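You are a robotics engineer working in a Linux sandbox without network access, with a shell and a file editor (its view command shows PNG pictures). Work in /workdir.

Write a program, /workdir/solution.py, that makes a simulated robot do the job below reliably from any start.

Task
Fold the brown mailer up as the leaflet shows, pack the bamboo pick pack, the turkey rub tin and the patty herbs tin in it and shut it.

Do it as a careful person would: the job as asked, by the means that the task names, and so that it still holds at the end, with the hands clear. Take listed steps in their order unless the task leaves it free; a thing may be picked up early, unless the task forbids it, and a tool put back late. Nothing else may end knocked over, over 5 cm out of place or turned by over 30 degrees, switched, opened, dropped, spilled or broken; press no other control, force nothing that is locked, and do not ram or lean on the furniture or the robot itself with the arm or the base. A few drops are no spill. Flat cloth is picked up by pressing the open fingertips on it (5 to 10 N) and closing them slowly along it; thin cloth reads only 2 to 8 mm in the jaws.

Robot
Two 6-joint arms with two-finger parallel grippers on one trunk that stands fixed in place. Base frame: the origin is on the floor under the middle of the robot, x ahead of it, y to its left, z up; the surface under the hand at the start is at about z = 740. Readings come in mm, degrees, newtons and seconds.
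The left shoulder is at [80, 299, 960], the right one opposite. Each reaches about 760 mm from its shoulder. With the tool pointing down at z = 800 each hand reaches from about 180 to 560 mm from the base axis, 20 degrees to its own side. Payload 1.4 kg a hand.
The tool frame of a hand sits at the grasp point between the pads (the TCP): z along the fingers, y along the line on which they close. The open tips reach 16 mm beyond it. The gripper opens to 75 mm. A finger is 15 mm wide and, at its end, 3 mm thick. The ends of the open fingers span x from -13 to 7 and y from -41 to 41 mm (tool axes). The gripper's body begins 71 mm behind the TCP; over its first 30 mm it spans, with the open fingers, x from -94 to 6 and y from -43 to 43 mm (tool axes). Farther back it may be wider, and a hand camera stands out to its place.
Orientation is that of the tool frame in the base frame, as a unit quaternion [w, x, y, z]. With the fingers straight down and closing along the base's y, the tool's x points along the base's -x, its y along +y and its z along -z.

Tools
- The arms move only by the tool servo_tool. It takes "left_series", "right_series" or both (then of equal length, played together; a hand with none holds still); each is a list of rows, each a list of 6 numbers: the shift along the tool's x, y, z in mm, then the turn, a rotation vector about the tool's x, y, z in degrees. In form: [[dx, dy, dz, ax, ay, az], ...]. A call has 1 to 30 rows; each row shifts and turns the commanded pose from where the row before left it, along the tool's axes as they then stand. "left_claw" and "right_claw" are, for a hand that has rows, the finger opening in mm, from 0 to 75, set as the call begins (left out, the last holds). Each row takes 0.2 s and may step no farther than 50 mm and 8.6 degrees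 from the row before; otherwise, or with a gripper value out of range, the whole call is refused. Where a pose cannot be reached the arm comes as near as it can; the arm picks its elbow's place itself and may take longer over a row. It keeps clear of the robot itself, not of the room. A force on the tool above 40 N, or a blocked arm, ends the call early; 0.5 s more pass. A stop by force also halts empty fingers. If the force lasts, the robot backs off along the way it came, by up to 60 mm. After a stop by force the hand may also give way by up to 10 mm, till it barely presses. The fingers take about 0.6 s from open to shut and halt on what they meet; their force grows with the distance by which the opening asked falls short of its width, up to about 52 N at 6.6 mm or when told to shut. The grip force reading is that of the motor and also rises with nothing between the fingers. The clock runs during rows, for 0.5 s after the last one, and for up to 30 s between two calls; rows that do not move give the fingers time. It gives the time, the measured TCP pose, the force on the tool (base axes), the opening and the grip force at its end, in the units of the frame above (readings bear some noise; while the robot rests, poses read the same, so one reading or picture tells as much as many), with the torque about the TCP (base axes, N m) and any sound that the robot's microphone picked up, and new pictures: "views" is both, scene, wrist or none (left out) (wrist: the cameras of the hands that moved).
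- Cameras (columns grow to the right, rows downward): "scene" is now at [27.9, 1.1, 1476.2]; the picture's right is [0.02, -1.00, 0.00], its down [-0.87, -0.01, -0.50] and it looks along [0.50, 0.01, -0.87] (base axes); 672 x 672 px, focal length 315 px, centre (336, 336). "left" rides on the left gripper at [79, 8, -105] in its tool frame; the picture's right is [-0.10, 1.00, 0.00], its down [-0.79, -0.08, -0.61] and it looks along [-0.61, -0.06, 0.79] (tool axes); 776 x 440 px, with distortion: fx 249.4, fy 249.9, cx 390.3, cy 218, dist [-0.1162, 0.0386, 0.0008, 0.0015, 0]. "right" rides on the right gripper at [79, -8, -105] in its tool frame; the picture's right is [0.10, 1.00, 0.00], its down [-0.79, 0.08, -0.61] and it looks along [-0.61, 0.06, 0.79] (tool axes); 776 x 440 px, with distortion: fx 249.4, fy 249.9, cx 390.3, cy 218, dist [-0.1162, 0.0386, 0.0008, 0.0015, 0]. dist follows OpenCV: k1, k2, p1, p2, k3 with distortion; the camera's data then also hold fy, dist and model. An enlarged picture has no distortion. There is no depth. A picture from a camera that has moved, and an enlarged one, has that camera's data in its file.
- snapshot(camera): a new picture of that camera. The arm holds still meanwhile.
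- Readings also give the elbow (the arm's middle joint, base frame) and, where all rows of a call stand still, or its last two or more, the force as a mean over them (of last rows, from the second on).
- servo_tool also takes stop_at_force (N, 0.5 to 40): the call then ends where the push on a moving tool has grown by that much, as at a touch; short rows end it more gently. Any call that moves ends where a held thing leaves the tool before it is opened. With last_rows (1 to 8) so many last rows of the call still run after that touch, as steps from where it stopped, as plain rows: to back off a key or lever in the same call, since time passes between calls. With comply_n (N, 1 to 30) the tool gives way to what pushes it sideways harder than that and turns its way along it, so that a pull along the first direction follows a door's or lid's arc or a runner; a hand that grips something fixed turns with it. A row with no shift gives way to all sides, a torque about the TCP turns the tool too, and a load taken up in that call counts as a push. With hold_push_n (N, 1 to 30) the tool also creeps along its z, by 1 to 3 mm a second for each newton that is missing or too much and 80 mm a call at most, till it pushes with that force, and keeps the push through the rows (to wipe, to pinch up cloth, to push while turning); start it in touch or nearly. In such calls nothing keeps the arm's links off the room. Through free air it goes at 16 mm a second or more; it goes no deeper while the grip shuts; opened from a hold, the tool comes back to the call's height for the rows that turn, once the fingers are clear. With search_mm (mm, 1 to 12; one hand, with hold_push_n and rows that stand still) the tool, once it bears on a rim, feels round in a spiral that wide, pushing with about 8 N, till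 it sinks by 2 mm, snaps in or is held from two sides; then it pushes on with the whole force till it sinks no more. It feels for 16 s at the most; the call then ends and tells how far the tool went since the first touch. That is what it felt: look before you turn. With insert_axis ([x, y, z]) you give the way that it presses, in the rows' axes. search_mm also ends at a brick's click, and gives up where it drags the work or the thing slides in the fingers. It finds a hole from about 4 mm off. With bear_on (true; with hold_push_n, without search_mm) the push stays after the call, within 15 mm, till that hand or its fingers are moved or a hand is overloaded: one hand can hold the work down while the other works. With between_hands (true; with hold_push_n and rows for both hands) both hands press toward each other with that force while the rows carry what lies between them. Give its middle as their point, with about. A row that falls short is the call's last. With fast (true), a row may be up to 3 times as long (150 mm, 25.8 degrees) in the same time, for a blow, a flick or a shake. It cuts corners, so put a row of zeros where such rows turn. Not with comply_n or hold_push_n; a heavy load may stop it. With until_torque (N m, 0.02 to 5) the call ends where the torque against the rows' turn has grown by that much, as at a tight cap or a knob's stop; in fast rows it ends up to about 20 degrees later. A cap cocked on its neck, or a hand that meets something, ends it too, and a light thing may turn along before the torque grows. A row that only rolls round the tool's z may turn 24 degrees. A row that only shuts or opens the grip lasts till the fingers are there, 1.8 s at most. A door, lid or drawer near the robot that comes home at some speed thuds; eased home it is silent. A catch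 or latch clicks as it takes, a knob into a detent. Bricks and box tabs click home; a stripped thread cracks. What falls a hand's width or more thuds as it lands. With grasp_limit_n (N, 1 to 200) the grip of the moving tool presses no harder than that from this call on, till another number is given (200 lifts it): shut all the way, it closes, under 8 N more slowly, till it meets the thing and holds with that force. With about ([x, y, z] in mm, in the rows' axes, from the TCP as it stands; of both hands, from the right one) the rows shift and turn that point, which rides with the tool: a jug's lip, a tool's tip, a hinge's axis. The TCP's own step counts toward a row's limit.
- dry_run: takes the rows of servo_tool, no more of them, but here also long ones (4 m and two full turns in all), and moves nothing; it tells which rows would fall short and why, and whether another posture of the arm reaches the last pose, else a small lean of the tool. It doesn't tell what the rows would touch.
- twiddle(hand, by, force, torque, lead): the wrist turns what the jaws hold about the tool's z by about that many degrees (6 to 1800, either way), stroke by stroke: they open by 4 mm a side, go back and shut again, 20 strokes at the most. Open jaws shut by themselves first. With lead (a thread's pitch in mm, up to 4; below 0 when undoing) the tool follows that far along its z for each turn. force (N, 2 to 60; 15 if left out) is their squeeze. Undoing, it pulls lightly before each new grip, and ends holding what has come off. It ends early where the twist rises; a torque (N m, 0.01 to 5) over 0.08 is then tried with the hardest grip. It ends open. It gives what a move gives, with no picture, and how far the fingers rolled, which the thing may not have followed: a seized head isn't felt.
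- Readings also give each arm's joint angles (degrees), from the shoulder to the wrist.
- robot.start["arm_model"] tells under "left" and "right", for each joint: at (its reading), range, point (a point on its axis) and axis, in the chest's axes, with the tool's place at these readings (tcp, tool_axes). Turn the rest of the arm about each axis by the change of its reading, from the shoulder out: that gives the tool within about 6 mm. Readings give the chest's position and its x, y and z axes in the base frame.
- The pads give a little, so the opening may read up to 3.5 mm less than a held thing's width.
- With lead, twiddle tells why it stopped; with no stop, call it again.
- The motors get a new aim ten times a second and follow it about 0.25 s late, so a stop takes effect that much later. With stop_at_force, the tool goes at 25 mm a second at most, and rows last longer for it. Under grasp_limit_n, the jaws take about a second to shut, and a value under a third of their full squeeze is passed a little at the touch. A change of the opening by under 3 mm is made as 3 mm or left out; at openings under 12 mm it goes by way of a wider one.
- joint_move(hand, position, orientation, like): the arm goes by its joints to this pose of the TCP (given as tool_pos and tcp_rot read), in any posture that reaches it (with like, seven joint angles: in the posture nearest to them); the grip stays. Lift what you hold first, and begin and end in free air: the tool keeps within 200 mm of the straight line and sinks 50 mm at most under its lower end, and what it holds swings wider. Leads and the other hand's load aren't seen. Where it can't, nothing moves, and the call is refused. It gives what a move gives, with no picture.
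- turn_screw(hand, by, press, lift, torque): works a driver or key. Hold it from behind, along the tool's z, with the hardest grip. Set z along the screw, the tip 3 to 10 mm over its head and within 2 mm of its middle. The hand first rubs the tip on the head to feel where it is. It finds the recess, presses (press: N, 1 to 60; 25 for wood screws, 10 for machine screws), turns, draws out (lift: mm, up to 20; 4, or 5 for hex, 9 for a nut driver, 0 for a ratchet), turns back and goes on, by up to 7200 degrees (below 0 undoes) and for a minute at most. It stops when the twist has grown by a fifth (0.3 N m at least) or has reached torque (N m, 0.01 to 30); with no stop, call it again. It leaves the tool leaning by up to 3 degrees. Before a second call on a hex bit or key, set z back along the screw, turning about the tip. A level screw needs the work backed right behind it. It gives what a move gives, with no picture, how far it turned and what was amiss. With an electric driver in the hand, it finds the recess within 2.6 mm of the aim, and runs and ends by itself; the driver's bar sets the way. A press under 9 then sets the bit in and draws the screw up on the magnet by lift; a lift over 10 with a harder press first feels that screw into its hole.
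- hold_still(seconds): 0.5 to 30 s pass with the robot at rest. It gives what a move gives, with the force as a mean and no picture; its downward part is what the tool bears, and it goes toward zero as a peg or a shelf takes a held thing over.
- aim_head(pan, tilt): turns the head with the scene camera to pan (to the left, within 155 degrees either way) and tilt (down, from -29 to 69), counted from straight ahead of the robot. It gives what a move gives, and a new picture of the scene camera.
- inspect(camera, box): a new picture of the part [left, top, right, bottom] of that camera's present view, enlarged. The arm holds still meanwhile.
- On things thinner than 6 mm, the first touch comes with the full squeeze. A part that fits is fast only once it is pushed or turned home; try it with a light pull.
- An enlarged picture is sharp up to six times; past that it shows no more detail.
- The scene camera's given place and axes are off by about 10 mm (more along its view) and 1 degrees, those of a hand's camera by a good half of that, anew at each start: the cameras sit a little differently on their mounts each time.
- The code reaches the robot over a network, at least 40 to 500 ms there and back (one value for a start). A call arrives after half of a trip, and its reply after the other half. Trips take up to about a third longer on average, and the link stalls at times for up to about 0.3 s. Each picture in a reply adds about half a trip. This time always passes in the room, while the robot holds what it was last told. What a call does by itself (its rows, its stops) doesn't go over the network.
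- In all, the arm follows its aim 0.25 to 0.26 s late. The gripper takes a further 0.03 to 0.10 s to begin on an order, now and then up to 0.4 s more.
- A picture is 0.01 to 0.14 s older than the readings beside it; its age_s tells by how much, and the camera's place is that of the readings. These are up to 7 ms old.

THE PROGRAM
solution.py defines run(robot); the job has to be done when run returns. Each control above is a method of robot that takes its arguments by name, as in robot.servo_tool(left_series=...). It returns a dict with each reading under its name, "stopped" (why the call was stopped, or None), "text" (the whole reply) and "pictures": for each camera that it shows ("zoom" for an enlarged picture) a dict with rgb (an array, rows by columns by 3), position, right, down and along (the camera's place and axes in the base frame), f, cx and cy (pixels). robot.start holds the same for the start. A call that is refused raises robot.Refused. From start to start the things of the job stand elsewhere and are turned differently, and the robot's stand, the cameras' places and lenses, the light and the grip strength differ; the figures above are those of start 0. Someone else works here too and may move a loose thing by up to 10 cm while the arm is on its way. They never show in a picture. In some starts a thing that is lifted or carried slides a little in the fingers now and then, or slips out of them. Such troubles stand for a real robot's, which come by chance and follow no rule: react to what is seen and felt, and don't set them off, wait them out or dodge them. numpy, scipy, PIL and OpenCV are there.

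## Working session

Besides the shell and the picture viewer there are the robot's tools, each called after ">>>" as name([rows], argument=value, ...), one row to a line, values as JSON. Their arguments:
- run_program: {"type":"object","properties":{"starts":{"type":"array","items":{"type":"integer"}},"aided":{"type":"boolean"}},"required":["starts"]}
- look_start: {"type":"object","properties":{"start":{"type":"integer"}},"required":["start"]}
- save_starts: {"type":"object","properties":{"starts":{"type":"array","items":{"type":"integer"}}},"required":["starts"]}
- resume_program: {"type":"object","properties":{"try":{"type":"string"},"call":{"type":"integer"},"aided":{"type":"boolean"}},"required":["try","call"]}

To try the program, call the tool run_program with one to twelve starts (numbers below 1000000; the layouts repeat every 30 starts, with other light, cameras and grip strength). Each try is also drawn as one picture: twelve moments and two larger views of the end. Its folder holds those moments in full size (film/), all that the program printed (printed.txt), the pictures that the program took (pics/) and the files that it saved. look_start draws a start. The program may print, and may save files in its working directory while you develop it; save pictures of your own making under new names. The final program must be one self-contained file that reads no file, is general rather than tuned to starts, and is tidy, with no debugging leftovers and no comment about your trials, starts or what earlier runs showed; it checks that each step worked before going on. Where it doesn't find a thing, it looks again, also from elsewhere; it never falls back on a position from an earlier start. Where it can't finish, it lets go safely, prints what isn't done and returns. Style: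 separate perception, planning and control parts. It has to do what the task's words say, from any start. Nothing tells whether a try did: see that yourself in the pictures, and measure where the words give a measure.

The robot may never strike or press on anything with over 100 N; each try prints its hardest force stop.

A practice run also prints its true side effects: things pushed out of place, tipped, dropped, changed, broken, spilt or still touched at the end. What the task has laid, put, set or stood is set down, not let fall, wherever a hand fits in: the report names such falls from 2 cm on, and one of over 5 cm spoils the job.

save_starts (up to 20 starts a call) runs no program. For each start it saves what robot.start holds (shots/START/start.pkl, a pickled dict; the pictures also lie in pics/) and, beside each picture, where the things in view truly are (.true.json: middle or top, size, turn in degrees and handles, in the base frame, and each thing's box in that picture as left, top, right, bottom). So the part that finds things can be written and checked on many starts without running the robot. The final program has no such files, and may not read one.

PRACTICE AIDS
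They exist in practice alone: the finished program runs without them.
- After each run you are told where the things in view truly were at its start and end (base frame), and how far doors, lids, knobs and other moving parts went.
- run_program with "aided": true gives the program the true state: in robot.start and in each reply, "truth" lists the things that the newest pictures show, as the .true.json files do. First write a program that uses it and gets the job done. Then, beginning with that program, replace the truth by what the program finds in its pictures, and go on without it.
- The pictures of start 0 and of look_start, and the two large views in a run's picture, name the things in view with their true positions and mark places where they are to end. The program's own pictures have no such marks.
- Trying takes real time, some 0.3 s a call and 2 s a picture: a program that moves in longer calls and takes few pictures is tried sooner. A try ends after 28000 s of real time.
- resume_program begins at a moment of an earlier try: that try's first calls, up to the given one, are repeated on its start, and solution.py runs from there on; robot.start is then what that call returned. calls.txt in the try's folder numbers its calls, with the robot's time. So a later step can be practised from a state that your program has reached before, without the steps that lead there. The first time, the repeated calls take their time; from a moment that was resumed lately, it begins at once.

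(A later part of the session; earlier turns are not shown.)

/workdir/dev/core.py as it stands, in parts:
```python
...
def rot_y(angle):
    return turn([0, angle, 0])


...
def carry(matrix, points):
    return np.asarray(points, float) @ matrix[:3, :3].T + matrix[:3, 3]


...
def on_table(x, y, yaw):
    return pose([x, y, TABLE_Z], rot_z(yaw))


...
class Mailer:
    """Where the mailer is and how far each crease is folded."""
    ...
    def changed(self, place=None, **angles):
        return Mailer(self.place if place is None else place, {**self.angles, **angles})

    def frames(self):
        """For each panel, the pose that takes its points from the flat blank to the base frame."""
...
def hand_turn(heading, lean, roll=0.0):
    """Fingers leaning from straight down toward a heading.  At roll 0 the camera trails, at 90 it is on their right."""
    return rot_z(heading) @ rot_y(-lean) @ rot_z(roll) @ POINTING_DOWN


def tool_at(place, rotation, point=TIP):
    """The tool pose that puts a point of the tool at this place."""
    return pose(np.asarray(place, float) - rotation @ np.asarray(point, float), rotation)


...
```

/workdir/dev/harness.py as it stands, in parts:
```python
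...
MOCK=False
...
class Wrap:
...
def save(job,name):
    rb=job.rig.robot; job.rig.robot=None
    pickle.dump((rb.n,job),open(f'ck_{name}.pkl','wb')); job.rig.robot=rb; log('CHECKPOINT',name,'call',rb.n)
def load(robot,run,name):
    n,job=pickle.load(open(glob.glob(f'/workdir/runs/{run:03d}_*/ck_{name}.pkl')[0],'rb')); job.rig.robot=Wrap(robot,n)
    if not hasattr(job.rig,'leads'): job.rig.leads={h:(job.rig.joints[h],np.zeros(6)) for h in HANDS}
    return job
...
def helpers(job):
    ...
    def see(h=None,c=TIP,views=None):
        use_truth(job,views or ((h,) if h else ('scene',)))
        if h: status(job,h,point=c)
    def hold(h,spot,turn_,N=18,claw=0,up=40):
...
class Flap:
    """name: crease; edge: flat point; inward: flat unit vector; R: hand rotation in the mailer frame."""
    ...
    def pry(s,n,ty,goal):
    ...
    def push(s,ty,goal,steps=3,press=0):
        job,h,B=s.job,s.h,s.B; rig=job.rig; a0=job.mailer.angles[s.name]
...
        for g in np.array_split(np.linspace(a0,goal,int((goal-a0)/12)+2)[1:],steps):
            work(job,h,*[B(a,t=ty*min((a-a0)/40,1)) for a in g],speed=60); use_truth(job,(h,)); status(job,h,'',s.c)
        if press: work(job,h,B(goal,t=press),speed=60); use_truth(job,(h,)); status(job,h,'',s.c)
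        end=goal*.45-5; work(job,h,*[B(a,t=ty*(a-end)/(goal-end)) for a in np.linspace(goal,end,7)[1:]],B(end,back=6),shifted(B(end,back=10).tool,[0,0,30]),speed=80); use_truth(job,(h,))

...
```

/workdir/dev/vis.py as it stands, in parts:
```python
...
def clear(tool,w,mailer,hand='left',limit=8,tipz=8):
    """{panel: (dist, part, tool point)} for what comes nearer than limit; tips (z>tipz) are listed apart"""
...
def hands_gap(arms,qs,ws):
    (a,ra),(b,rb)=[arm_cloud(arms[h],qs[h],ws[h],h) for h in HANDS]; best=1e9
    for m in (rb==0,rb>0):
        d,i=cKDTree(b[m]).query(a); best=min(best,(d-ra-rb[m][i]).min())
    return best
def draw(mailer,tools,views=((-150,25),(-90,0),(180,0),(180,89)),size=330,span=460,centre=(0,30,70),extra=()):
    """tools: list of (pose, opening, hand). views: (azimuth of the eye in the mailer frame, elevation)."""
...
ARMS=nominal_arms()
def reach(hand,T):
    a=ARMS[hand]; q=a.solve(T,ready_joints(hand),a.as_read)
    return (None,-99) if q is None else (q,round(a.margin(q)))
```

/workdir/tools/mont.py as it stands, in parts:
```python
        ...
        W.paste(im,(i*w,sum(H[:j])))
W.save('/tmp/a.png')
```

```bash
cd /workdir; cat src/40_plan.py src/50_control.py src/60_job.py; cat dev/harness.py
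```

```text
# ======================================================================================
# Planning: hand poses
# ======================================================================================

def hand_turn(heading, lean, roll=0.0):
    """Fingers leaning from straight down toward a heading.  At roll 0 the camera trails, at 90 it is on their right."""
    return rot_z(heading) @ rot_y(-lean) @ rot_z(roll) @ POINTING_DOWN


def tool_at(place, rotation, point=TIP):
    """The tool pose that puts a point of the tool at this place."""
    return pose(np.asarray(place, float) - rotation @ np.asarray(point, float), rotation)


def outward(hand):
    return 1 if hand == "left" else -1


def parked(hand):
    return tool_at([270, outward(hand) * 400, 950], hand_turn(0, 0))


def calibration_poses(hand, place):
    """Varied poses from which the hand camera sees much of the blank."""
    side = outward(hand)
    middle = carry(place, [0, 40, 0])
    middle[0] = np.clip(middle[0], 400, 480)
    settings = [(-30, 70, 110, 20, 10, 10), (-20, 60, 80, 45, 40, -60), (40, -20, 100, 45, 20, 50),
                (0, 100, 80, 80, 35, 85), (-60, -30, 90, 20, 25, -75), (50, 40, 120, 10, 35, 0),
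                (-10, -50, 80, 60, 10, -20)]
    return [tool_at(middle + [dx, side * dy, height], hand_turn(-side * heading, lean, side * roll))
            for dx, dy, height, heading, lean, roll in settings]


# ======================================================================================
# Control
# ======================================================================================

class Aim:
    """A true tool pose to go to, and the force with which a point of the tool is to push there."""

    def __init__(self, tool, force=(0, 0, 0), point=TIP):
        self.tool, self.force, self.point = tool, np.array(force, float), np.array(point, float)


class Rig:
    """The robot: moves the hands to true poses and takes pictures."""

    def __init__(self, robot):
        self.robot = robot
        self.reply = start = robot.start
        self.arms, self.sent, self.goal, self.joints, self.trim, self.leads = {}, {}, {}, {}, {}, {}
        for hand in HANDS:
            seat = inverse(read_pose(start, hand)) @ camera_pose(start["pictures"][hand])
            self.arms[hand] = ArmModel(start["arm_model"][hand], np.array(start["chest position"]), seat)
            self._start_from_reading(hand)
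        self.scene_seat = np.eye(4)

    # -- readings --

    def read_joints(self, hand):
        arm, rounded = self.arms[hand], read_joints(self.reply, hand)
        exact = arm.solve(read_pose(self.reply, hand), rounded, arm.as_read)
        return rounded if exact is None else exact

    def tool(self, hand):
        return self.arms[hand].truly(self.read_joints(hand))

    def point(self, hand, point=TIP):
        return carry(self.tool(hand), point)

    def opening(self, hand):
        return self.reply[hand + "_grip_width"]

    def force(self, hand):
        return np.array(self.reply[hand + "_ft_force"])

    def view(self, camera, box=None):
        if box is None:
            picture = self.robot.snapshot(camera=camera)["pictures"][camera]
        else:
            picture = self.robot.inspect(camera=camera, box=[int(value) for value in box])["pictures"]["zoom"]
        return self.view_of(picture, camera)

    def view_of(self, picture, camera):
        if camera == "scene":
            return View(picture, camera_pose(picture) @ self.scene_seat, camera)
        return View(picture, self.tool(camera) @ self.arms[camera].seat(), camera, self.read_joints(camera))

    # -- moves --

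    def _start_from_reading(self, hand):
        self.sent[hand] = read_pose(self.reply, hand)
        self.joints[hand] = self.read_joints(hand)
        self.goal[hand] = Aim(self.tool(hand))
        self.trim[hand] = np.zeros(6)
        self.leads[hand] = self.joints[hand], np.zeros(6)

    def models_changed(self):
        for hand in HANDS:
            goal = self.goal[hand]
            self.goal[hand] = Aim(self.arms[hand].truly(self.joints[hand]), goal.force, goal.point)

    def _with_lead(self, hand, joints):
        """The pose to send for a joint aim: each joint is led a little, to get over its friction."""
        last, lead = self.leads[hand]
        lead = np.clip(lead + 0.5 * (joints - last), -FRICTION_LEAD, FRICTION_LEAD)
        self.leads[hand] = joints, lead
        return self.arms[hand].as_read(joints + lead)

    def _rows(self, aims):
        """Rows that take each hand through its list of joint aims; steps that are too long are split."""
        rows = {hand: [] for hand in aims}
        for index in range(max(len(series) for series in aims.values())):
            starts = dict(self.sent)
            ends = {hand: self._with_lead(hand, series[min(index, len(series) - 1)]) for hand, series in aims.items()}
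            steps = np.array([difference(ends[hand], starts[hand]) for hand in aims])
            count = int(max(np.linalg.norm(steps[:, :3], axis=1).max() / 49,
                            np.linalg.norm(steps[:, 3:], axis=1).max() / 8.5)) + 1
            for hand in aims:
                for share in np.arange(1, count + 1) / count:
                    target = blend(starts[hand], ends[hand], share)
                    step = inverse(self.sent[hand]) @ target
                    rows[hand].append([float(value) for value in (*step[:3, 3], *turn_vector(step))])
                    self.sent[hand] = target
        return rows

    def _play(self, aims, claws=None, **options):
        """Sends the hands through their joint aims.  False if it was cut short."""
        rows = self._rows(aims)
        options.update({hand + "_claw": float(claw) for hand, claw in (claws or {}).items()})
        for first in range(0, max(map(len, rows.values())), 30):
            self.reply = self.robot.servo_tool(**options, **{hand + "_series": rows[hand][first:first + 30] for hand in rows})
            if self.reply["stopped"] or any("out of reach" in key for key in self.reply):
                self.reply = self.robot.hold_still(seconds=0.5)
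                for hand in aims:
                    self._start_from_reading(hand)
                return False
        return True

    def _joint_aim(self, hand, joints, aim):
        return joints + self.arms[hand].yield_to(joints, aim.force, aim.point) + self.trim[hand]

    def _row_count(self, hand, a, b, speed):
        step = difference(b.tool, a.tool)
        travel = np.linalg.norm(carry(b.tool, b.point) - carry(a.tool, b.point)) + 3 * np.linalg.norm(b.force - a.force)
        return int(np.ceil(max(travel / (0.2 * speed), np.linalg.norm(step[:3]) / 40, np.linalg.norm(step[3:]) / 7, 1)))

    def follow(self, paths, speed=120, claws=None, wait=0, **options):
        """Moves hands along straight lines through their aims; several hands pass theirs at the same time."""
        paths = {hand: [aim if isinstance(aim, Aim) else Aim(aim) for aim in path] for hand, path in paths.items()}
        series = {hand: [] for hand in paths}
        last = {hand: self.goal[hand] for hand in paths}
        joints = {hand: self.joints[hand] for hand in paths}
        for index in range(max(len(path) for path in paths.values())):
            ends = {hand: path[min(index, len(path) - 1)] for hand, path in paths.items()}
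            count = max(self._row_count(hand, last[hand], ends[hand], speed) for hand in paths)
            for hand, end in ends.items():
                centre = pose(end.point)
                for share in np.arange(1, count + 1) / count:
                    tool = blend(last[hand].tool @ centre, end.tool @ centre, share) @ inverse(centre)
                    joints[hand] = self.arms[hand].solve(tool, joints[hand])
                    if joints[hand] is None or self.arms[hand].margin(joints[hand]) < 0:
                        raise Trouble(f"the {hand} hand can't reach {np.round(tool[:3, 3])}")
                    force = last[hand].force + share * (end.force - last[hand].force)
                    series[hand].append(self._joint_aim(hand, joints[hand], Aim(tool, force, end.point)))
            last = ends
        self.goal.update(last)
        self.joints.update(joints)
        return self._play({hand: rows + rows[-1:] * wait for hand, rows in series.items()}, claws, **options)

    def line(self, hand, *aims, claw=None, **options):
        return self.follow({hand: aims}, claws=None if claw is None else {hand: claw}, **options)

    def swing(self, goals, claws=None):
        """Moves hands through free air by their joints."""
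        series = {}
        for hand, goal in goals.items():
            arm, start = self.arms[hand], self.joints[hand]
            end = arm.solve(goal, ready_joints(hand))
            if end is None or arm.margin(end) < 0:
                raise Trouble(f"the {hand} hand can't reach {np.round(goal[:3, 3])}")
            probes = [arm.as_read(start + share * (end - start)) for share in np.linspace(0, 1, 11)]
            steps = np.array([difference(b, a) for a, b in zip(probes, probes[1:])])
            count = int(np.ceil(10 * max(np.linalg.norm(steps[:, :3], axis=1).max() / 40,
                                         np.linalg.norm(steps[:, 3:], axis=1).max() / 7.5, 0.1)))
            series[hand] = [start + share * (end - start) for share in np.arange(1, count + 1) / count]
            self.goal[hand], self.joints[hand], self.trim[hand] = Aim(goal), end, np.zeros(6)
        return self._play(series, claws)

    def settle(self, *hands, within=1.0, tries=3):
        """Trims away what friction has left between free hands and their goals."""
        for _ in range(tries):
            off = [hand for hand in hands
                   if np.linalg.norm(carry(self.tool(hand), TIP) - carry(self.goal[hand].tool, TIP)) > within]
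            if not off:
                return
            for hand in off:
                self.trim[hand] += np.clip(0.7 * (self.joints[hand] - self.read_joints(hand)), -1.5, 1.5)
            self.follow({hand: [self.goal[hand]] for hand in off})


def ready_joints(hand):
    return np.array([20.0, 25.0, 105.0, 30.0, 90.0, 0.0])


# ======================================================================================
# The job
# ======================================================================================

def other(hand):
    return "right" if hand == "left" else "left"


class Job:
    def __init__(self, robot):
        self.rig = Rig(robot)
        self.calibration = Calibration(self.rig.arms)
        self.mailer = None

    def park(self, *hands):
        self.rig.swing({hand: parked(hand) for hand in hands})

    def find_mailer(self):
        place = find_blank(self.rig.view("scene"))
        if place is None:
            raise Trouble("the flat mailer was not found")
        self.mailer = Mailer(place)

    def calibrate(self):
        rig = self.rig
        self.calibration.blank_lies_at(self.mailer.place)
        for hand in HANDS:
            for goal in calibration_poses(hand, self.mailer.place):
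                try:
                    rig.swing({hand: goal}, claws={hand: 75})
                except Trouble:
                    continue
                view = rig.view(hand)
                self.calibration.add_fingertips(view, rig.opening(hand))
                sighting = fit_blank(view, self.mailer.place)
                if sighting is not None:
                    self.calibration.add_sighting(view, sighting)
            self.park(hand)
        self.mailer = Mailer(self.calibration.solve())
        rig.models_changed()


import sys, os, time, pickle, glob
import core
from core import *
np.set_printoptions(precision=1,suppress=True,linewidth=200)
MOCK=False
LOG=open('log.txt','a'); T0=time.time()
def log(*a): print(*a,file=LOG,flush=True)
class Wrap:
    def __init__(s,robot,n=0): s.r=robot; s.n=n; s.start=robot.start; s.Refused=robot.Refused; s.last=robot.start; s.truth={}
    def __getattr__(s,k):
        def f(**kw):
            s.n+=1; r=getattr(s.r,k)(**kw); s.last=r
            for t in r.get('truth') or []: s.truth[t['name']]=t
            sh=[q for q in r if 'out of reach' in q]
            if sh or r.get('stopped'): log('  !!',s.n,k,r.get('stopped'),[(q[:5],str(r[q])[:150]) for q in sh])
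            snd=[l for l in r['text'].split('\n') if 'sound' in l or 'click' in l or 'heard' in l]
            if snd: log('  sound',s.n,snd)
            return r
        return f
def truth(job,r=None):
    r=r or job.rig.robot.last; o=''
    for t in r.get('truth') or []:
        n=t['name']
        if n=='brown mailer': o=f"box {t['centre']} {t['yaw']:.0f} tilt {t['tilt']} "+o
        elif 'now' in t: o+=f"{''.join(w[0] for w in n.split()[2:])}={t['now']:.0f} " if abs(t['now'])>.5 else ''
    log('   T',job.rig.robot.n,o)
def status(job,h,tag='',point=TIP):
    rig=job.rig; I=inverse(job.mailer.place); p=carry(I,carry(rig.tool(h),point)); g=carry(I,carry(rig.goal[h].tool,point))
    log(job.rig.robot.n,tag,h[0],'goal',g,'at',p,'F',I[:3,:3]@rig.force(h),'w',rig.opening(h),f"t={rig.reply['time']:.0f} real={time.time()-T0:.0f}")
def zoom(job,half=260,at=(0,40,30)):
    rig=job.rig; v=job.scene0; c=v.pixels(carry(job.mailer.place,at)); d=np.linalg.norm(carry(job.mailer.place,at)-v.camera[:3,3]); k=half*v.focal[0]/d
    w=rig.view('scene',[c[0]-k,c[1]-k,c[0]+k,c[1]+k]); truth(job); return w
def save(job,name):
    rb=job.rig.robot; job.rig.robot=None
    pickle.dump((rb.n,job),open(f'ck_{name}.pkl','wb')); job.rig.robot=rb; log('CHECKPOINT',name,'call',rb.n)
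def load(robot,run,name):
    n,job=pickle.load(open(glob.glob(f'/workdir/runs/{run:03d}_*/ck_{name}.pkl')[0],'rb')); job.rig.robot=Wrap(robot,n)
    if not hasattr(job.rig,'leads'): job.rig.leads={h:(job.rig.joints[h],np.zeros(6)) for h in HANDS}
    return job
NAMES={'front wall':'front','back wall':'back','lid':'lid','tuck flap':'tuck'}
for a,b in (('front ear','front_ear'),('back ear','back_ear'),('outer wall','outer'),('wall top','rim'),('inner wall','inner'),('lid wing','wing')):
    NAMES['right '+a]=b+'+'; NAMES['left '+a]=b+'-'
def true_mailer(things,old=None):
    """Mailer in the true base frame from a truth list."""
    ang={}; src=[];dst=[]
    for t in things:
        if 'now' in t: ang[NAMES[t['name'][13:]]]=t['now']
    m=[t for t in things if t['name']=='brown mailer']
    if m: place=on_table(*m[0]['centre'][:2],m[0]['yaw'])
    else: place=old.place
    ml=Mailer(place,{**(old.angles if old else {}),**ang})
    piv={'front':(0,-56.4),'back':(0,56.4),'outer+':(98.2,0),'outer-':(-98.2,0)}
    for t in things:
        n=NAMES.get(t['name'][13:])
        if n in piv: src.append(piv[n]); dst.append(t['pivot'][:2])
    if m: src.append((0,0)); dst.append(m[0]['centre'][:2])
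    if len(src)>=3:
        f=lambda v:np.r_[(np.array(src)@rot_z(v[2])[:2,:2].T+v[:2]-dst).ravel(),wrap(v[2]-yaw_of(place))]
        ml.place=on_table(*minimise(f,[*place[:2,3],yaw_of(place)],3))
    return ml,ang
def fmt(a): return ' '.join(f'{k}={v:.0f}' for k,v in a.items() if abs(v)>.7)
def use_truth(job,views=('scene',),quiet=False):
    """Dev only: sets job.mailer from the truth (through the gauge job.gauge)."""
    if MOCK: return
    things={}
    for v in views:
        if v=='scene':
            c=job.scene0.pixels(carry(job.mailer.place,(0,40,30))); k=95
            job.rig.view('scene',[c[0]-k,c[1]-k,c[0]+k,c[1]+k])
        else: job.rig.view(v)
        for t in job.rig.robot.last.get('truth') or []: things[t['name']]=t
    old=Mailer(inverse(job.gauge)@job.mailer.place,job.mailer.angles)
    ml,ang=true_mailer(list(things.values()),old); job.mailer=Mailer(job.gauge@ml.place,ml.angles); m=things.get('brown mailer',{})
    if not quiet: log('   T',job.rig.robot.n,job.mailer.place[:2,3],f'{yaw_of(job.mailer.place):.1f}','z',m.get('centre',[0,0,0])[2],'tilt',m.get('tilt'),fmt(ang))
def helpers(job):
    rig=job.rig
    P=lambda *p:carry(job.mailer.place,p)
    H=lambda *a:job.mailer.place[:3,:3]@hand_turn(*a)
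    def see(h=None,c=TIP,views=None):
        use_truth(job,views or ((h,) if h else ('scene',)))
        if h: status(job,h,point=c)
    def hold(h,spot,turn_,N=18,claw=0,up=40):
        R=H(*turn_); rig.swing({h:tool_at(P(*spot,up),R)},claws={h:claw}); rig.line(h,tool_at(P(*spot,3+6*sin(turn_[1])-2),R),speed=60); rig.line(h,Aim(rig.tool(h),[0,0,-N]),speed=80); job.holder=h
    def lift(h,up=60):
        T=rig.tool(h); rig.line(h,T,shifted(T,[0,0,up])); job.holder=None
    return rig,P,H,see,hold,lift
def closeup(job,h,c,half=22):
    if MOCK: return
    rig=job.rig; a=rig.arms[h]; p=carry(inverse(a.seat()),c); u=p[:2]/p[2]*249.4+[390,218]
    v=rig.view(h,[u[0]-half*1.4,u[1]-half,u[0]+half*1.4,u[1]+half]); im=v.raw.astype(float); im=np.clip((im/np.percentile(im,97))**.6*240,0,255).astype(np.uint8)
    cv2.imwrite(f'close_{rig.robot.n:03d}.png',im[...,::-1]); truth(job)
def quiet(f):
    import traceback
    def run(robot):
        try: f(robot)
        except Exception as e:
            log('EXC',[f'{os.path.basename(t.filename)}:{t.lineno}' for t in traceback.extract_tb(e.__traceback__)[1:]],repr(e))
            if MOCK: raise
    return run

class Flap:
    """name: crease; edge: flat point; inward: flat unit vector; R: hand rotation in the mailer frame."""
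    def __init__(s,job,h,name,edge,inward,R,panel=None,w=30):
        s.job,s.h,s.name,s.w=job,h,name,w; s.inward=np.array([*inward,0.]); s.along=np.cross([0,0,1],s.inward); s.edge=np.array([*edge,1.]); s.R=R; s.panel=panel or name
        k=-np.sign(R[:,1]@s.inward); s.c=np.array([6 if R[2,0]<-.05 else (-6 if R[2,0]>.05 else 0),k*w/2,17]); s.r=(PANELS[name].pivot-s.edge)@s.inward
        s.ramp=np.degrees(np.arcsin(R[:,2]@s.inward/np.hypot(R[:,2]@s.inward,R[2,2])))
    def frame(s,a): return s.job.mailer.changed(**{s.name:a}).frames()[s.panel]
    def A(s,a,i=0,z=0,side=0,n=0,t=0,R=None):
        F=s.frame(a); return Aim(tool_at(carry(F,s.edge+i*s.inward+[0,0,z]+side*s.along),s.job.mailer.place[:3,:3]@(s.R if R is None else R),s.c),F[:3,:3]@(n*s.inward+[0,0,t]),s.c)
    def where(s):
        p=carry(inverse(s.frame(0)),s.job.rig.point(s.h,s.c))-s.edge; return np.array([p@s.inward,p[2],p@s.along])
    def pry(s,n,ty,goal):
        job,h,A=s.job,s.h,s.A; rig=job.rig
        rig.swing({h:A(0,-8,30).tool},claws={h:s.w}); work(job,h,A(0,-8,6),speed=60); rig.settle(h,within=2)
        work(job,h,A(0,-7,-3),A(0,3,-3),speed=30); side=s.where()[2]
        work(job,h,A(0,3,0,side,n,-4),speed=40); w0=s.where(); log('  engaged',w0); a=0; t=0
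        for i in range(9):
            work(job,h,A(a+10,w0[0],w0[1],s.where()[2],n,t+ty*min((a+10)/30,1)),speed=50)
            d=s.where()-w0; new=np.degrees(np.arctan2(d[1],s.r-d[0])); short=s.r-np.hypot(d[1],s.r-d[0])
            log(f'  a={new:.0f} short={short:.1f} t={t:.1f} side={d[2]:.1f}',job.mailer.place[:3,:3].T@rig.force(h))
            if short>10 and not MOCK: use_truth(job); raise Trouble('SLIP')
            t+=np.clip((a+10-new)*.08,-.5,.7); a=max(new,0)
            if a>=goal: break
        use_truth(job,(h,)); side=s.where()[2]
        work(job,h,A(max(a-15,0),w0[0],0,side,n*.7),A(max(a-15,0),-14,0,side),speed=60); use_truth(job,(h,))
    def B(s,a,deep=10,back=0,t=0):
        phi=max(0,90-s.ramp-a); aim=s.A(a,deep*cos(phi),-1-deep*sin(phi),0,t*.3*sin(phi),t)
        aim.tool=shifted(aim.tool,-back*s.job.mailer.place[:3,:3]@s.inward); aim.tool[2,3]+=max(0,TABLE_Z+1-carry(aim.tool,s.c)[2]); return aim
    def push(s,ty,goal,steps=3,press=0):
        job,h,B=s.job,s.h,s.B; rig=job.rig; a0=job.mailer.angles[s.name]
        work(job,h,B(a0,back=22),B(a0,back=12),claw=s.w,speed=60); work(job,h,B(a0,back=-3),speed=40); status(job,h,'met',s.c)
        for g in np.array_split(np.linspace(a0,goal,int((goal-a0)/12)+2)[1:],steps):
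            work(job,h,*[B(a,t=ty*min((a-a0)/40,1)) for a in g],speed=60); use_truth(job,(h,)); status(job,h,'',s.c)
        if press: work(job,h,B(goal,t=press),speed=60); use_truth(job,(h,)); status(job,h,'',s.c)
        end=goal*.45-5; work(job,h,*[B(a,t=ty*(a-end)/(goal-end)) for a in np.linspace(goal,end,7)[1:]],B(end,back=6),shifted(B(end,back=10).tool,[0,0,30]),speed=80); use_truth(job,(h,))

def work(job,h,*aims,claw=None,**k):
    rig=job.rig; aims=[a if isinstance(a,Aim) else Aim(a) for a in aims]; paths={h:aims}; o=getattr(job,'holder',None)
    if o and o!=h: g=rig.goal[o]; paths[o]=[Aim(g.tool,[*(-.8*a.force[:2]),g.force[2]],g.point) for a in aims]
    return rig.follow(paths,claws=None if claw is None else {h:claw},**k)
```

```bash
cd /workdir; cat src/30_camera.py src/32_blank.py; cat dev/vis.py dev/exp_back.py tools/mock.py; cat solution.py
```

```text
# ======================================================================================
# Perception: pictures
# ======================================================================================

def camera_pose(picture):
    axes = np.array([picture["right"], picture["down"], picture["along"]], float).T
    return pose(picture["position"], Rotation.from_matrix(axes).as_matrix())


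class View:
    """A picture with its lens and the best known pose of its camera."""

    def __init__(self, picture, camera, name, joints=None):
        self.name, self.camera, self.joints = name, camera, joints
        self.focal = np.array([picture["f"], picture.get("fy", picture["f"])])
        self.centre = np.array([picture["cx"], picture["cy"]]) - 0.5
        self.distortion = np.array(picture["dist"], float) if picture.get("dist") is not None else None
        self.raw = np.asarray(picture["rgb"])
        self.rgb = cv2.GaussianBlur(self.raw.astype(np.float32), (0, 0), 0.8)
        self.size = np.array(self.raw.shape[1::-1])

    def pixels(self, points, camera=None):
        """Pixels of base-frame points; NaN for those beside or behind the camera."""
        local = carry(inverse(self.camera if camera is None else camera), points)
        flat = local[..., :2] / np.where(local[..., 2:] > 5, local[..., 2:], np.nan)
        if self.distortion is not None:
            k1, k2, p1, p2, _ = self.distortion
            x, y = flat[..., 0], flat[..., 1]
            r = x * x + y * y
            gain = 1 + k1 * r + k2 * r * r
            flat = np.stack([x * gain + 2 * p1 * x * y + p2 * (r + 2 * x * x),
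                             y * gain + p1 * (r + 2 * y * y) + 2 * p2 * x * y], -1)
        return flat * self.focal + self.centre

    def rays(self, pixels):
        flat = (np.asarray(pixels, float).reshape(-1, 2) - self.centre) / self.focal
        if self.distortion is not None:
            criteria = (cv2.TERM_CRITERIA_COUNT, 20, 0)
            flat = cv2.undistortPointsIter(flat[:, None], np.eye(3), self.distortion, None, None, criteria)[:, 0]
        return np.c_[flat, np.ones(len(flat))] @ self.camera[:3, :3].T

    def on_level(self, pixels, height):
        rays = self.rays(pixels)
        return self.camera[:3, 3] + rays * ((height - self.camera[2, 3]) / rays[:, 2:])

    def colours(self, pixels):
        """Colours at these pixels; NaN outside the picture."""
        where = np.nan_to_num(pixels, nan=-9.0, posinf=-9.0, neginf=-9.0)
        return np.stack([map_coordinates(self.rgb[..., channel], [where[..., 1], where[..., 0]], order=1, cval=np.nan)
                         for channel in range(3)], -1)

    def from_above(self, xs, ys, height):
        """The picture redrawn on a level plane: rows along xs, columns along ys."""
        grid = np.stack([*np.meshgrid(xs, ys, indexing="ij"), np.full((len(xs), len(ys)), height)], -1)
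        return self.colours(self.pixels(grid))


def warmth(rgb):
    """High on brown card, about zero on the blue table and on the robot."""
    return (rgb[..., 0] - rgb[..., 2]) / (rgb.mean(-1) + 10)


def find_fingertip(grey, guess):
    """Pixel of the dark, upward pointing fingertip near the guess, or None."""
    left, top = np.round(guess).astype(int) - 35
    patch = cv2.resize(grey[top:top + 85, left:left + 70], None, fx=4, fy=4, interpolation=cv2.INTER_CUBIC)
    dark, light = np.percentile(patch[-60:], 15), np.percentile(patch[:200], 60)
    labels = cv2.connectedComponents((patch < (dark + light) / 2).astype(np.uint8))[1]
    finger = np.bincount(labels[-1][labels[-1] > 0], minlength=1).argmax()
    if finger == 0:
        return None
    rows, columns = np.nonzero(labels == finger)
    end = columns[rows < rows.min() + 12]
    if rows.min() == 0 or np.ptp(end) > 36:
        return None
    return np.array([left + (end.mean() + 0.5) / 4, top + rows.min() / 4]) - 0.5


def fingertip_corners(opening):
    """The points of the fingers that the hand camera sees as their tips (tool frame)."""
    return np.array([[6.0, side * (opening / 2 + 1.0), 15.3] for side in (-1, 1)])


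# ======================================================================================
# Perception: the flat blank, and the calibration on it
# ======================================================================================

def outline_samples(names, spacing=4.0):
    """Points along the cut edges of panels on the flat blank: their panels, places and outward normals."""
    owners, points, normals = [], [], []
    for name in names:
        panel = PANELS[name]
        for edge, (a, b) in enumerate(zip(panel.outline, np.roll(panel.outline, -1, 0))):
            length = np.linalg.norm(b - a)
            if edge in panel.joined or length < 7:
                continue
            count = int(length // spacing)
            for share in (np.arange(count) + 0.5) / count:
                owners.append(name)
                points.append([*(a + share * (b - a)), CARD])
                normals.append([(b - a)[1] / length, (a - b)[0] / length, 0.0])
    return np.array(owners), np.array(points), np.array(normals)


def _blank_border():
    _, points, normals = outline_samples(PANELS)
    beyond = (points + 6 * normals)[:, :2]
    free = [all(cv2.pointPolygonTest(panel.outline.astype(np.float32), tuple(point), False) < 0
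                for panel in PANELS.values()) for point in beyond]
    at_tab = (np.abs(points[:, 0]) > 229) & (np.abs(np.abs(points[:, 1]) - 30) < 13)
    return points[free & ~at_tab], normals[free & ~at_tab]


BORDER, BORDER_NORMALS = _blank_border()


def find_blank(view):
    """Rough place of the flat blank, by matching its shape to the brown part of the table."""
    cell = 5.0
    xs, ys = np.arange(-50, 1000, cell), np.arange(-650, 650, cell)
    rgb = view.from_above(xs, ys, TABLE_Z + CARD)
    with np.errstate(invalid="ignore"):
        heat, green = warmth(rgb), (rgb[..., 1] - rgb[..., 2]) / (rgb[..., 0] - rgb[..., 2] + 1e-3)
        brown = (heat > 0.55) & (green > 0.25) & (green < 0.75)
        evidence = brown - 1.0 * ((heat < 0.35) & (rgb.mean(-1) > 0.6 * np.median(rgb[brown].mean(-1))))
    half = 62
    best = (-np.inf, None)
    for yaw in range(0, 360, 4):
        shape = np.zeros((2 * half + 1,) * 2, np.uint8)
        for panel in PANELS.values():
            corners = panel.outline @ rot_z(yaw)[:2, :2].T / cell + half
            cv2.fillPoly(shape, [np.round(corners[:, ::-1]).astype(np.int32)], 1)
        template = 2.0 * shape - cv2.dilate(shape, np.ones((9, 9), np.uint8))
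        score = cv2.matchTemplate(evidence.astype(np.float32), template.astype(np.float32), cv2.TM_CCORR)
        i, j = np.unravel_index(score.argmax(), score.shape)
        if score[i, j] / shape.sum() > best[0]:
            best = (score[i, j] / shape.sum(), on_table(xs[i + half], ys[j + half], yaw))
    return best[1] if best[0] > 0.45 else None


def image_normals(view, points, alongs, outwards):
    """Pixels of edge points, and the unit normals of their edges in the picture, pointing outward."""
    pixels = view.pixels(points)
    tangents = view.pixels(points + alongs) - pixels
    normals = tangents[:, ::-1] * [1, -1] / (np.linalg.norm(tangents, axis=1)[:, None] + 1e-9)
    return pixels, normals * np.sign(((view.pixels(points + outwards) - pixels) * normals).sum(1))[:, None]


def peak_offsets(strength, weight, offsets):
    """For each row, the offset of its best weighted peak (between samples) and that peak's score."""
    score = strength * weight
    index = score[:, 1:-1].argmax(1) + 1
    rows = np.arange(len(index))
    before, peak, after = strength[rows, index - 1], strength[rows, index], strength[rows, index + 1]
    fraction = np.clip(0.5 * (before - after) / np.minimum(before - 2 * peak + after, -1e-6), -1, 1)
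    return offsets[index] + fraction * (offsets[1] - offsets[0]), score[rows, index]


def fit_blank(view, place, reach=40):
    """Fits the flat blank's border to a picture.  Gives its pose in the camera's frame, or None."""
    alongs = np.cross([0, 0, 1], BORDER_NORMALS)
    for span in [span for span in (40, 30, 20, 12, 8, 5, 3, 3) if span <= reach]:
        pixels, normals = image_normals(view, carry(place, BORDER), alongs @ place[:3, :3].T,
                                        BORDER_NORMALS @ place[:3, :3].T)
        offsets = np.arange(-span - 5, span + 5.01, 0.5)
        rgb = view.colours(pixels[:, None] + offsets[None, :, None] * normals[:, None])
        red, heat, light = rgb[..., 0] - rgb[..., 2], warmth(rgb), rgb.mean(-1)
        with np.errstate(invalid="ignore"):
            card_to_table = (heat[:, 5:-15] > 0.5) & (heat[:, 20:] < 0.3) & (light[:, 20:] > 0.45 * light[:, 5:-15])
        found, score = peak_offsets(np.nan_to_num(red[:, 9:-11] - red[:, 11:-9]),
                                    card_to_table * np.exp(-0.5 * (offsets[10:-10] / span) ** 2), offsets[10:-10])
        seen = score > 3
        if seen.sum() < 40:
            return None
        targets, normals, points = (pixels + found[:, None] * normals)[seen], normals[seen], carry(place, BORDER[seen])
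        middle = points.mean(0)

        def misses(step):
            moved = carry(pose(step[:3]) @ about(middle, turn(step[3:])), points)
            along_normal = np.nan_to_num(((view.pixels(moved) - targets) * normals).sum(1))
            return np.r_[along_normal / max(span / 5, 0.5), step * [0.02, 0.02, 0.02, 0.1, 0.1, 0.1]]

        step = minimise(misses, np.zeros(6), 4, outliers=len(points))
        place = pose(step[:3]) @ about(middle, turn(step[3:])) @ place
    close = np.abs(misses(step)[:-6]) < 2
    if close.sum() < 70 or close.mean() < 0.7 or np.linalg.eigvalsh(np.cov(points[close].T))[1] < 45 ** 2:
        return None
    return inverse(view.camera) @ place


class Calibration:
    """Finds the errors of both arms from their cameras' sightings of the blank and of their own fingertips."""

    def __init__(self, arms):
        self.arms = arms
        self.places = []
        self.sightings = []
        self.fingertips = []

    def blank_lies_at(self, place):
        """Sightings from now on are of the blank as it lies about there."""
        self.places.append(np.array([*place[:2, 3], yaw_of(place)]))

    def add_sighting(self, view, blank_in_camera):
        torques = self.arms[view.name].weight_torques(view.joints)
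        self.sightings.append((view.name, view.joints, torques, len(self.places) - 1, blank_in_camera))

    def add_fingertips(self, view, opening):
        corners = fingertip_corners(opening)
        grey = view.rgb.mean(-1)
        found = [find_fingertip(grey, guess) for guess in view.pixels(corners, self.arms[view.name].camera_seat)]
        if all(pixel is not None for pixel in found):
            self.fingertips.append((view, corners, np.array(found)))

    def _misses(self, values):
        size = len(ArmModel.SPREAD)
        errors = dict(zip(HANDS, (values[:size], values[size:2 * size])))
        places = [on_table(*place) for place in values[2 * size:].reshape(-1, 3)]
        seats = {hand: self.arms[hand].seat(errors[hand]) for hand in HANDS}
        misses = []
        for hand, joints, torques, index, blank_in_camera in self.sightings:
            seen = places[index] @ inverse(seats[hand] @ blank_in_camera)
            misses.append(difference(seen, self.arms[hand].truly(joints, errors[hand], torques)) * [1, 1, 1, 4, 4, 4])
        for view, corners, found in self.fingertips:
            misses.append((view.pixels(corners, seats[view.name]) - found).ravel())
        return np.concatenate(misses + [errors[hand] / ArmModel.SPREAD for hand in HANDS])

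    def solve(self):
        """Updates the arm models and gives the blank's latest place."""
        size = len(ArmModel.SPREAD)
        values = np.concatenate([self.arms[hand].errors for hand in HANDS] + self.places)
        values = minimise(self._misses, values, 2)
        values = minimise(lambda trial: self._misses(trial) / 2.5, values, 3,
                          outliers=6 * len(self.sightings) + 4 * len(self.fingertips))
        for i, hand in enumerate(HANDS):
            self.arms[hand].errors = values[i * size:(i + 1) * size]
        self.places = list(values[2 * size:].reshape(-1, 3))
        self.misses = self._misses(values)
        return on_table(*self.places[-1])


"""Offline hand model, clearances and drawings."""
import sys; sys.path.insert(0,'/workdir/dev')
from core import *
from scipy.spatial import cKDTree, ConvexHull
def finger_section(z): return np.interp(-z,[-16,0,20,50,71],[-7,-13,-32,-62,-94]), 3+0.22*(16-z)
def hand_parts(w,hand='left'):
    parts=[]; zs=[16,0,-20,-50,-71]
    for s in (-1,1):
        for a,b in zip(zs,zs[1:]):
            parts.append(('f+' if s>0 else 'f-',np.array([[x,s*y,z] for z in (a,b) for x in (finger_section(z)[0],6) for y in (w/2,w/2+finger_section(z)[1])])))
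    box=lambda x0,x1,y0,y1,z0,z1:np.array([[x,y,z] for x in (x0,x1) for y in (y0,y1) for z in (z0,z1)],float)
    h=max(45,w/2+22); parts.append(('rail',box(-94,6,-h,h,-105,-71)))
    parts.append(('motor',np.array([[-44+32*cos(a),32*sin(a),z] for a in range(0,360,45) for z in (-105,-250)])))
    c=8 if hand=='left' else -8
    parts.append(('cam',box(70,100,c-16,c+16,-126,-95))); parts.append(('boom',box(-10,80,-14,14,-135,-115)))
    return parts
_cache={}
def hand_cloud(w,hand='left'):
    k=(round(w),hand)
    if k not in _cache:
        rng=np.random.default_rng(0); pts=[];names=[]
        for n,p in hand_parts(w,hand):
            H=ConvexHull(p); q=[p]
            for t in H.simplices:
                a,b,c=p[t]; m=int(max(np.linalg.norm(b-a),np.linalg.norm(c-a),np.linalg.norm(c-b))/(3 if p[:,2].max()>-10 else 7))+1
                q.append(np.array([a+(b-a)*i/m+(c-a)*j/m for i in range(m+1) for j in range(m+1-i)]))
            q=np.unique(np.round(np.vstack(q)/(1 if p[:,2].max()>-10 else 2))*(1 if p[:,2].max()>-10 else 2),axis=0); pts.append(q); names+=[n]*len(q)
        _cache[k]=(np.vstack(pts),np.array(names))
    return _cache[k]
def panel_dist(p,panel):
    """signed-ish distance of points (flat frame) to the slab of a panel"""
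    o=panel.outline; a=o; b=np.roll(o,-1,0); d=b-a
    r=p[:,None,:2]-a[None]; t=np.clip((r*d).sum(-1)/(d*d).sum(-1),0,1); e=np.linalg.norm(r-t[...,None]*d,axis=-1).min(1)
    cross=((a[None,:,1]>p[:,None,1])!=(b[None,:,1]>p[:,None,1]))&(p[:,None,0]<d[None,:,0]*(p[:,None,1]-a[None,:,1])/(d[None,:,1]+1e-12)+a[None,:,0])
    e[cross.sum(1)%2==1]=0; h=np.abs(p[:,2]-1.5)-1.5
    return np.where(e==0,h,np.hypot(e,np.maximum(h,0)))
def clear(tool,w,mailer,hand='left',limit=8,tipz=8):
    """{panel: (dist, part, tool point)} for what comes nearer than limit; tips (z>tipz) are listed apart"""
    pts,names=hand_cloud(w,hand); P=carry(tool,pts); out={}
    for n,F in mailer.frames().items():
        q=carry(inverse(F),P); near=np.abs(q[:,2])<limit+3
        if not near.any(): continue
        d=panel_dist(q[near],PANELS[n]); tip=pts[near][:,2]>tipz
        for tag,m in (('',~tip),('@tip',tip)):
            if m.any() and d[m].min()<limit: i=np.flatnonzero(m)[d[m].argmin()]; out[n+tag]=(round(d[i],1),names[near][i],pts[near][i].round().astype(int).tolist())
    z=P[:,2]-TABLE_Z; m=pts[:,2]<=tipz
    if z[m].min()<limit: out['table']=(round(z[m].min(),1),names[m][z[m].argmin()])
    return out
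def arm_cloud(arm,q,w,hand):
    tool,pts,_=arm.chain(q); c=[carry(tool,hand_cloud(w,hand)[0][::3])]; r=[np.zeros(len(c[0]))]
    for a,b in ((pts[2],pts[3]),(pts[3],pts[4])): c.append(a+np.linspace(0,1,15)[:,None]*(b-a)); r.append(np.full(15,40.))
    return np.vstack(c),np.concatenate(r)
def hands_gap(arms,qs,ws):
    (a,ra),(b,rb)=[arm_cloud(arms[h],qs[h],ws[h],h) for h in HANDS]; best=1e9
    for m in (rb==0,rb>0):
        d,i=cKDTree(b[m]).query(a); best=min(best,(d-ra-rb[m][i]).min())
    return best
def draw(mailer,tools,views=((-150,25),(-90,0),(180,0),(180,89)),size=330,span=460,centre=(0,30,70),extra=()):
    """tools: list of (pose, opening, hand). views: (azimuth of the eye in the mailer frame, elevation)."""
    ims=[]; I=inverse(mailer.place)
    polys=[]
    for n,F in mailer.frames().items(): o=PANELS[n].outline; polys.append((carry(I@F,np.c_[o,np.full(len(o),1.5)]),(90,150,205),False))
    for T,w,h in tools:
        for n,p in hand_parts(w,h): polys.append((carry(I@T,p),(200,120,60) if h=='left' else (90,170,90),True))
    for p in extra: polys.append((np.asarray(p,float),(60,60,220),True))
    for az,el in views:
        eye=rot_z(az)@rot_y(-el)@[1,0,0]; r=rot_z(az)@[0,1,0]; u=np.cross(eye,r); im=np.full((size,size,3),255,np.uint8)
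        for p,col,hull in sorted(polys,key=lambda t:t[0].mean(0)@eye):
            q=((np.c_[(p-centre)@r,-(p-centre)@u]*size/span+size/2)*8).astype(np.int32)
            if hull: q=cv2.convexHull(q)[:,0]
            o=im.copy(); cv2.fillPoly(o,[q],col,cv2.LINE_AA,3); im=cv2.addWeighted(o,.55,im,.45,0); cv2.polylines(im,[q],True,tuple(int(c*.5) for c in col),1,cv2.LINE_AA,3)
        ims.append(im)
    return np.hstack(ims)
def nominal_arms():
    import pickle; s=pickle.load(open('/workdir/shots/14/start.pkl','rb'))
    return {h:ArmModel(s['arm_model'][h],np.array(s['chest position']),inverse(read_pose(s,h))@camera_pose(s['pictures'][h])) for h in HANDS}
ARMS=nominal_arms()
def reach(hand,T):
    a=ARMS[hand]; q=a.solve(T,ready_joints(hand),a.as_read)
    return (None,-99) if q is None else (q,round(a.margin(q)))
import sys; sys.path.insert(0,'/workdir/dev')
from harness import *
@quiet
def run(robot):
    job=load(robot,16,'centred'); rig,P,H,see,hold,lift=helpers(job)
    hold('right',(40,165),(130,38,0),22); see()
    f=Flap(job,'left','wing-',(-141.8,184),(1,0),rot_y(-14)@rot_x(27)@rot_z(90)@POINTING_DOWN)
    f.pry(5.5,2.4,33)
    if MOCK: job.mailer.angles['wing-']=15
    f.push(2.4,62,2,17)
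    rig.line('left',shifted(rig.tool('left'),[0,20,40]),claw=24); lift('right'); hold('right',(30,-25),(110,40,90),22); see()
    save(job,'wing')
    def G(b,w,skew,depth=32,f=0):
        F=job.mailer.changed(**{'back':b,'lid':min(b/3,8),'wing-':w}).frames(); W=F['wing-']; z=W[:3,:3]@[cos(skew),sin(skew),0]; y=-W[:3,2]
        return Aim(tool_at(carry(W,[-141.8+depth,182,1.5]),np.c_[np.cross(y,z),y,z]),F['lid'][:3,2]*f)
    w=job.mailer.angles['wing-'] if not MOCK else 42
    rig.swing({'left':G(0,w,20,-25).tool}); rig.line('left',G(0,w,20,-5)); rig.settle('left',within=2); rig.line('left',G(0,w,20),speed=50); see('left')
    rig.line('left',G(0,w,20),claw=0,grasp_limit_n=25,wait=4); see('left')
    path=[(15,42,12),(30,40,2),(45,35,-10),(60,28,-20),(75,20,-30),(90,10,-38),(105,3,-42),(113,0,-42)]
    for i in range(0,8,2):
        rig.line('left',*[G(*p,f=2.5) for p in path[i:i+2]],speed=80); see('left',views=('scene',))
    rig.line('left',G(100,3,-42,f=1),G(88,5,-40)); rig.line('left',G(88,5,-40),claw=24,wait=2); rig.line('left',shifted(rig.tool('left'),-70*rig.tool('left')[:3,2])); see('left',views=('scene',))
    save(job,'back')
"""Runs solution.py against a perfect kinematic robot without pictures: catches reach errors."""
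import sys,os,pickle,glob,runpy,traceback; sys.path.insert(0,'/workdir/dev'); os.chdir('/tmp'); open('log.txt','w')
import harness, core
from core import *
class Mock:
    Refused=Exception; start=None
    def bind(s,job): s.rig=job.rig; s.T=dict(job.rig.sent); s.q={h:job.rig.read_joints(h) for h in HANDS}; s.w={h:job.rig.opening(h) for h in HANDS}; s.t=0
    def reply(s):
        r=dict(stopped=None,text='',time=s.t,pictures={})
        for h in HANDS:
            x,y,z,w=Rotation.from_matrix(s.T[h][:3,:3]).as_quat(); q=s.q[h]
            r.update({h+'_tool_pos':s.T[h][:3,3],h+'_tcp_rot':[w,x,y,z],h+'_joint angles':[q[0],q[1],0,*q[2:]],h+'_grip_width':s.w[h],h+'_ft_force':[0,0,0],h+'_finger_force':0})
        return r
    def servo_tool(s,**k):
        for h in HANDS:
            for row in k.get(h+'_series',[]):
                assert np.linalg.norm(row[:3])<=50 and np.linalg.norm(row[3:])<=8.6,row
                s.T[h]=s.T[h]@twist(np.array(row)); a=s.rig.arms[h]; q=a.solve(s.T[h],s.q[h],a.as_read); s.q[h]=s.q[h] if q is None else q
            s.w[h]=k.get(h+'_claw',s.w[h])
        s.t+=.7+.2*max(len(k.get(h+'_series',[])) for h in HANDS)
        return s.reply()
    def hold_still(s,**k): return s.reply()
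    def snapshot(s,camera,box=None):
        p=dict(rgb=np.zeros((8,8,3),np.uint8),position=[0,0,1500],right=[0,-1,0],down=[-1,0,0],along=[0,0,-1],f=300,cx=4,cy=4); r=s.reply(); r['pictures']={camera:p,'zoom':p}; return r
    inspect=snapshot
m=Mock(); m.start=pickle.load(open('/workdir/shots/14/start.pkl','rb')); load0=harness.load; init0=core.Job.__init__
def init(job,robot): init0(job,robot); m.bind(job)
core.Job.__init__=init
def load(robot,*a):
    job=load0(robot,*a); m.bind(job); return job
harness.load=load; harness.MOCK=True; core.Job.calibrate=lambda *a,**k:None
try: runpy.run_path('/workdir/solution.py')['run'](m); print('mock ok',round(m.t),'s')
except Exception as e: print('MOCK FAIL',[f'{os.path.basename(f.filename)}:{f.lineno}' for f in traceback.extract_tb(e.__traceback__) if 'solution' in f.filename or 'core' in f.filename],repr(e))
import sys; sys.path.insert(0,'/workdir/dev')
from harness import *
@quiet
def run(robot):
    job=load(robot,23,'wing'); rig,P,H,see,hold,lift=helpers(job)
    lift('right'); hold('right',(65,160),(140,42,0),22)
    f=Flap(job,'left','wing-',(-141.8,184),(1,0),rot_y(-18)@rot_x(27)@rot_z(90)@POINTING_DOWN)
    def go(a0,a1,t=2.5): rig.line('left',*[f.B(a,t=t) for a in np.linspace(a0,a1,int(abs(a1-a0)//12)+2)[1:]],speed=60); use_truth(job,('left',)); status(job,'left','',f.c)
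    def off(a0,a1): rig.line('left',*[f.B(a,t=t) for a,t in zip(np.linspace(a0,a1,7)[1:],(2,2,1,1,.5,0))],f.B(a1,back=15),speed=60); log('released'); use_truth(job,('left',))
    a=26; rig.line('left',shifted(f.B(a,back=22).tool,[0,0,25]),f.B(a,back=22),f.B(a,back=-3),speed=50,claw=30)
    go(a,90); off(90,30)
    go(30,90); off(90,30)
    go(30,90); rig.robot.hold_still(seconds=30); off(90,30); rig.robot.hold_still(seconds=20); use_truth(job,('left',))
    go(30,130); off(130,50)
    go(50,150); go(150,178,6); off(178,65)
    save(job,'w')
```

View /workdir/start0/pics/000_scene.png

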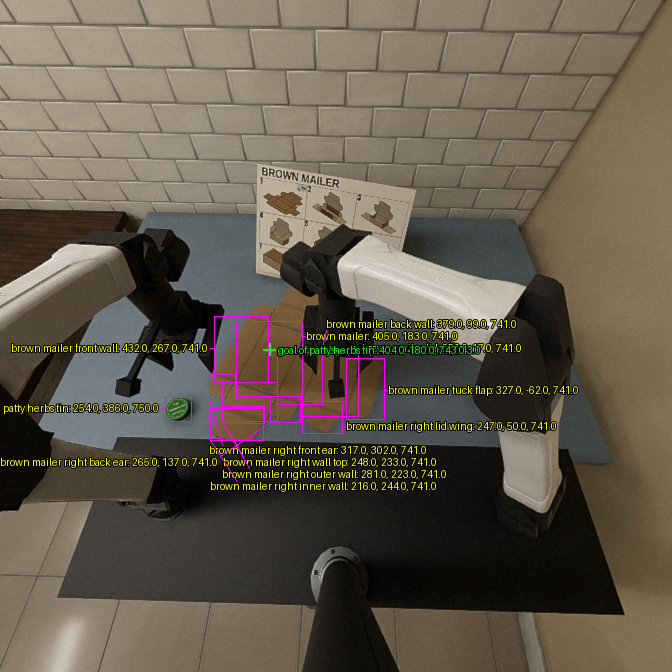

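```bash
cd /workdir; cat > solution.py <<'EOF'
import sys; sys.path.insert(0,'/workdir/dev')
from harness import *
@quiet
def run(robot):
    job=load(robot,16,'centred'); rig,P,H,see,hold,lift=helpers(job)
    hold('right',(60,62),(150,38,0),22,claw=50); see()
    R=rot_y(-30)@hand_turn(90,16,-90)
    f=Flap(job,'left','front',(25,-119.4),(0,1),R)
    f.pry(7,4,33)
    if MOCK: job.mailer.angles['front']=15
    save(job,'pried')
    f=Flap(job,'left','front',(-30,-119.4),(0,1),R)
    f.push(5,178,5,8)
    see()
    save(job,'front')
EOF
python3 tools/mock.py; cat > /tmp/v.py <<'EOF'
import sys; sys.path.insert(0,'/workdir/dev')
from vis import *
m=Mailer(on_table(425,2,-87)); M=m.place[:3,:3]
Tr=tool_at(carry(m.place,(60,62,3)),M@hand_turn(150,38,0))
R=rot_y(-30)@hand_turn(90,16,-90)
ims=[]
for a,x in ((0,25),(90,-30),(178,-30)):
    mm=m.changed(front=a); Tl=tool_at(carry(mm.frames()['front'],(x,-119.4,0)),M@R,(6,15,17))
    print(a,clear(Tl,30,mm),clear(Tr,50,mm,'right'),hands_gap(ARMS,{'left':reach('left',Tl)[0],'right':reach('right',Tr)[0]},{'left':30,'right':50}))
    ims.append(draw(mm,[(Tl,30,'left'),(Tr,50,'right')],size=280))
cv2.imwrite('/tmp/a.png',np.vstack(ims))
EOF
python3 /tmp/v.py; ls pics runs | head -60
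```

```text
mock ok 35 s
0 {'front': (np.float64(5.0), np.str_('f+'), [6, 16, 8]), 'front@tip': (np.float64(-1.5), np.str_('f+'), [6, 18, 16]), 'table': (np.float64(-0.9), np.str_('f-'))} {'floor': (np.float64(2.6), np.str_('f+'), [6, 25, 8]), 'floor@tip': (np.float64(-1.3), np.str_('f+'), [6, 25, 13]), 'back': (np.float64(2.6), np.str_('f-'), [6, -30, 8]), 'back@tip': (np.float64(-1.3), np.str_('f-'), [6, -29, 13]), 'table': (np.float64(5.6), np.str_('f-'))} 111.85180723086269
90 {'front': (np.float64(7.9), np.str_('f+'), [6, 16, 8]), 'front@tip': (np.float64(0.9), np.str_('f+'), [6, 15, 16])} {'floor': (np.float64(2.6), np.str_('f+'), [6, 25, 8]), 'floor@tip': (np.float64(-1.3), np.str_('f+'), [6, 25, 13]), 'back': (np.float64(2.6), np.str_('f-'), [6, -30, 8]), 'back@tip': (np.float64(-1.3), np.str_('f-'), [6, -29, 13]), 'table': (np.float64(5.6), np.str_('f-'))} 90.26035627619584
178 {'floor': (np.float64(1.3), np.str_('f-'), [6, -20, 8]), 'floor@tip': (np.float64(-1.5), np.str_('f-'), [4, -15, 14]), 'front': (np.float64(0.4), np.str_('f-'), [6, -20, 8]), 'front@tip': (np.float64(-1.5), np.str_('f-'), [6, -17, 11]), 'table': (np.float64(4.3), np.str_('f-'))} {'floor': (np.float64(2.6), np.str_('f+'), [6, 25, 8]), 'floor@tip': (np.float64(-1.3), np.str_('f+'), [6, 25, 13]), 'back': (np.float64(2.6), np.str_('f-'), [6, -30, 8]), 'back@tip': (np.float64(-1.3), np.str_('f-'), [6, -29, 13]), 'table': (np.float64(5.6), np.str_('f-'))} 23.452907596909597
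pics:

runs:
003_start21
004_start14
005_start14
006_start14
007_start14
008_start14
009_start14
010_start14
011_start14
012_start14
013_start14
014_start14
015_start14
016_start14
017_start14
018_start14
019_start14
019_start21
020_start14
020_start21
021_start14
021_start21
022_start14
023_start14
024_start14
025_start14
```

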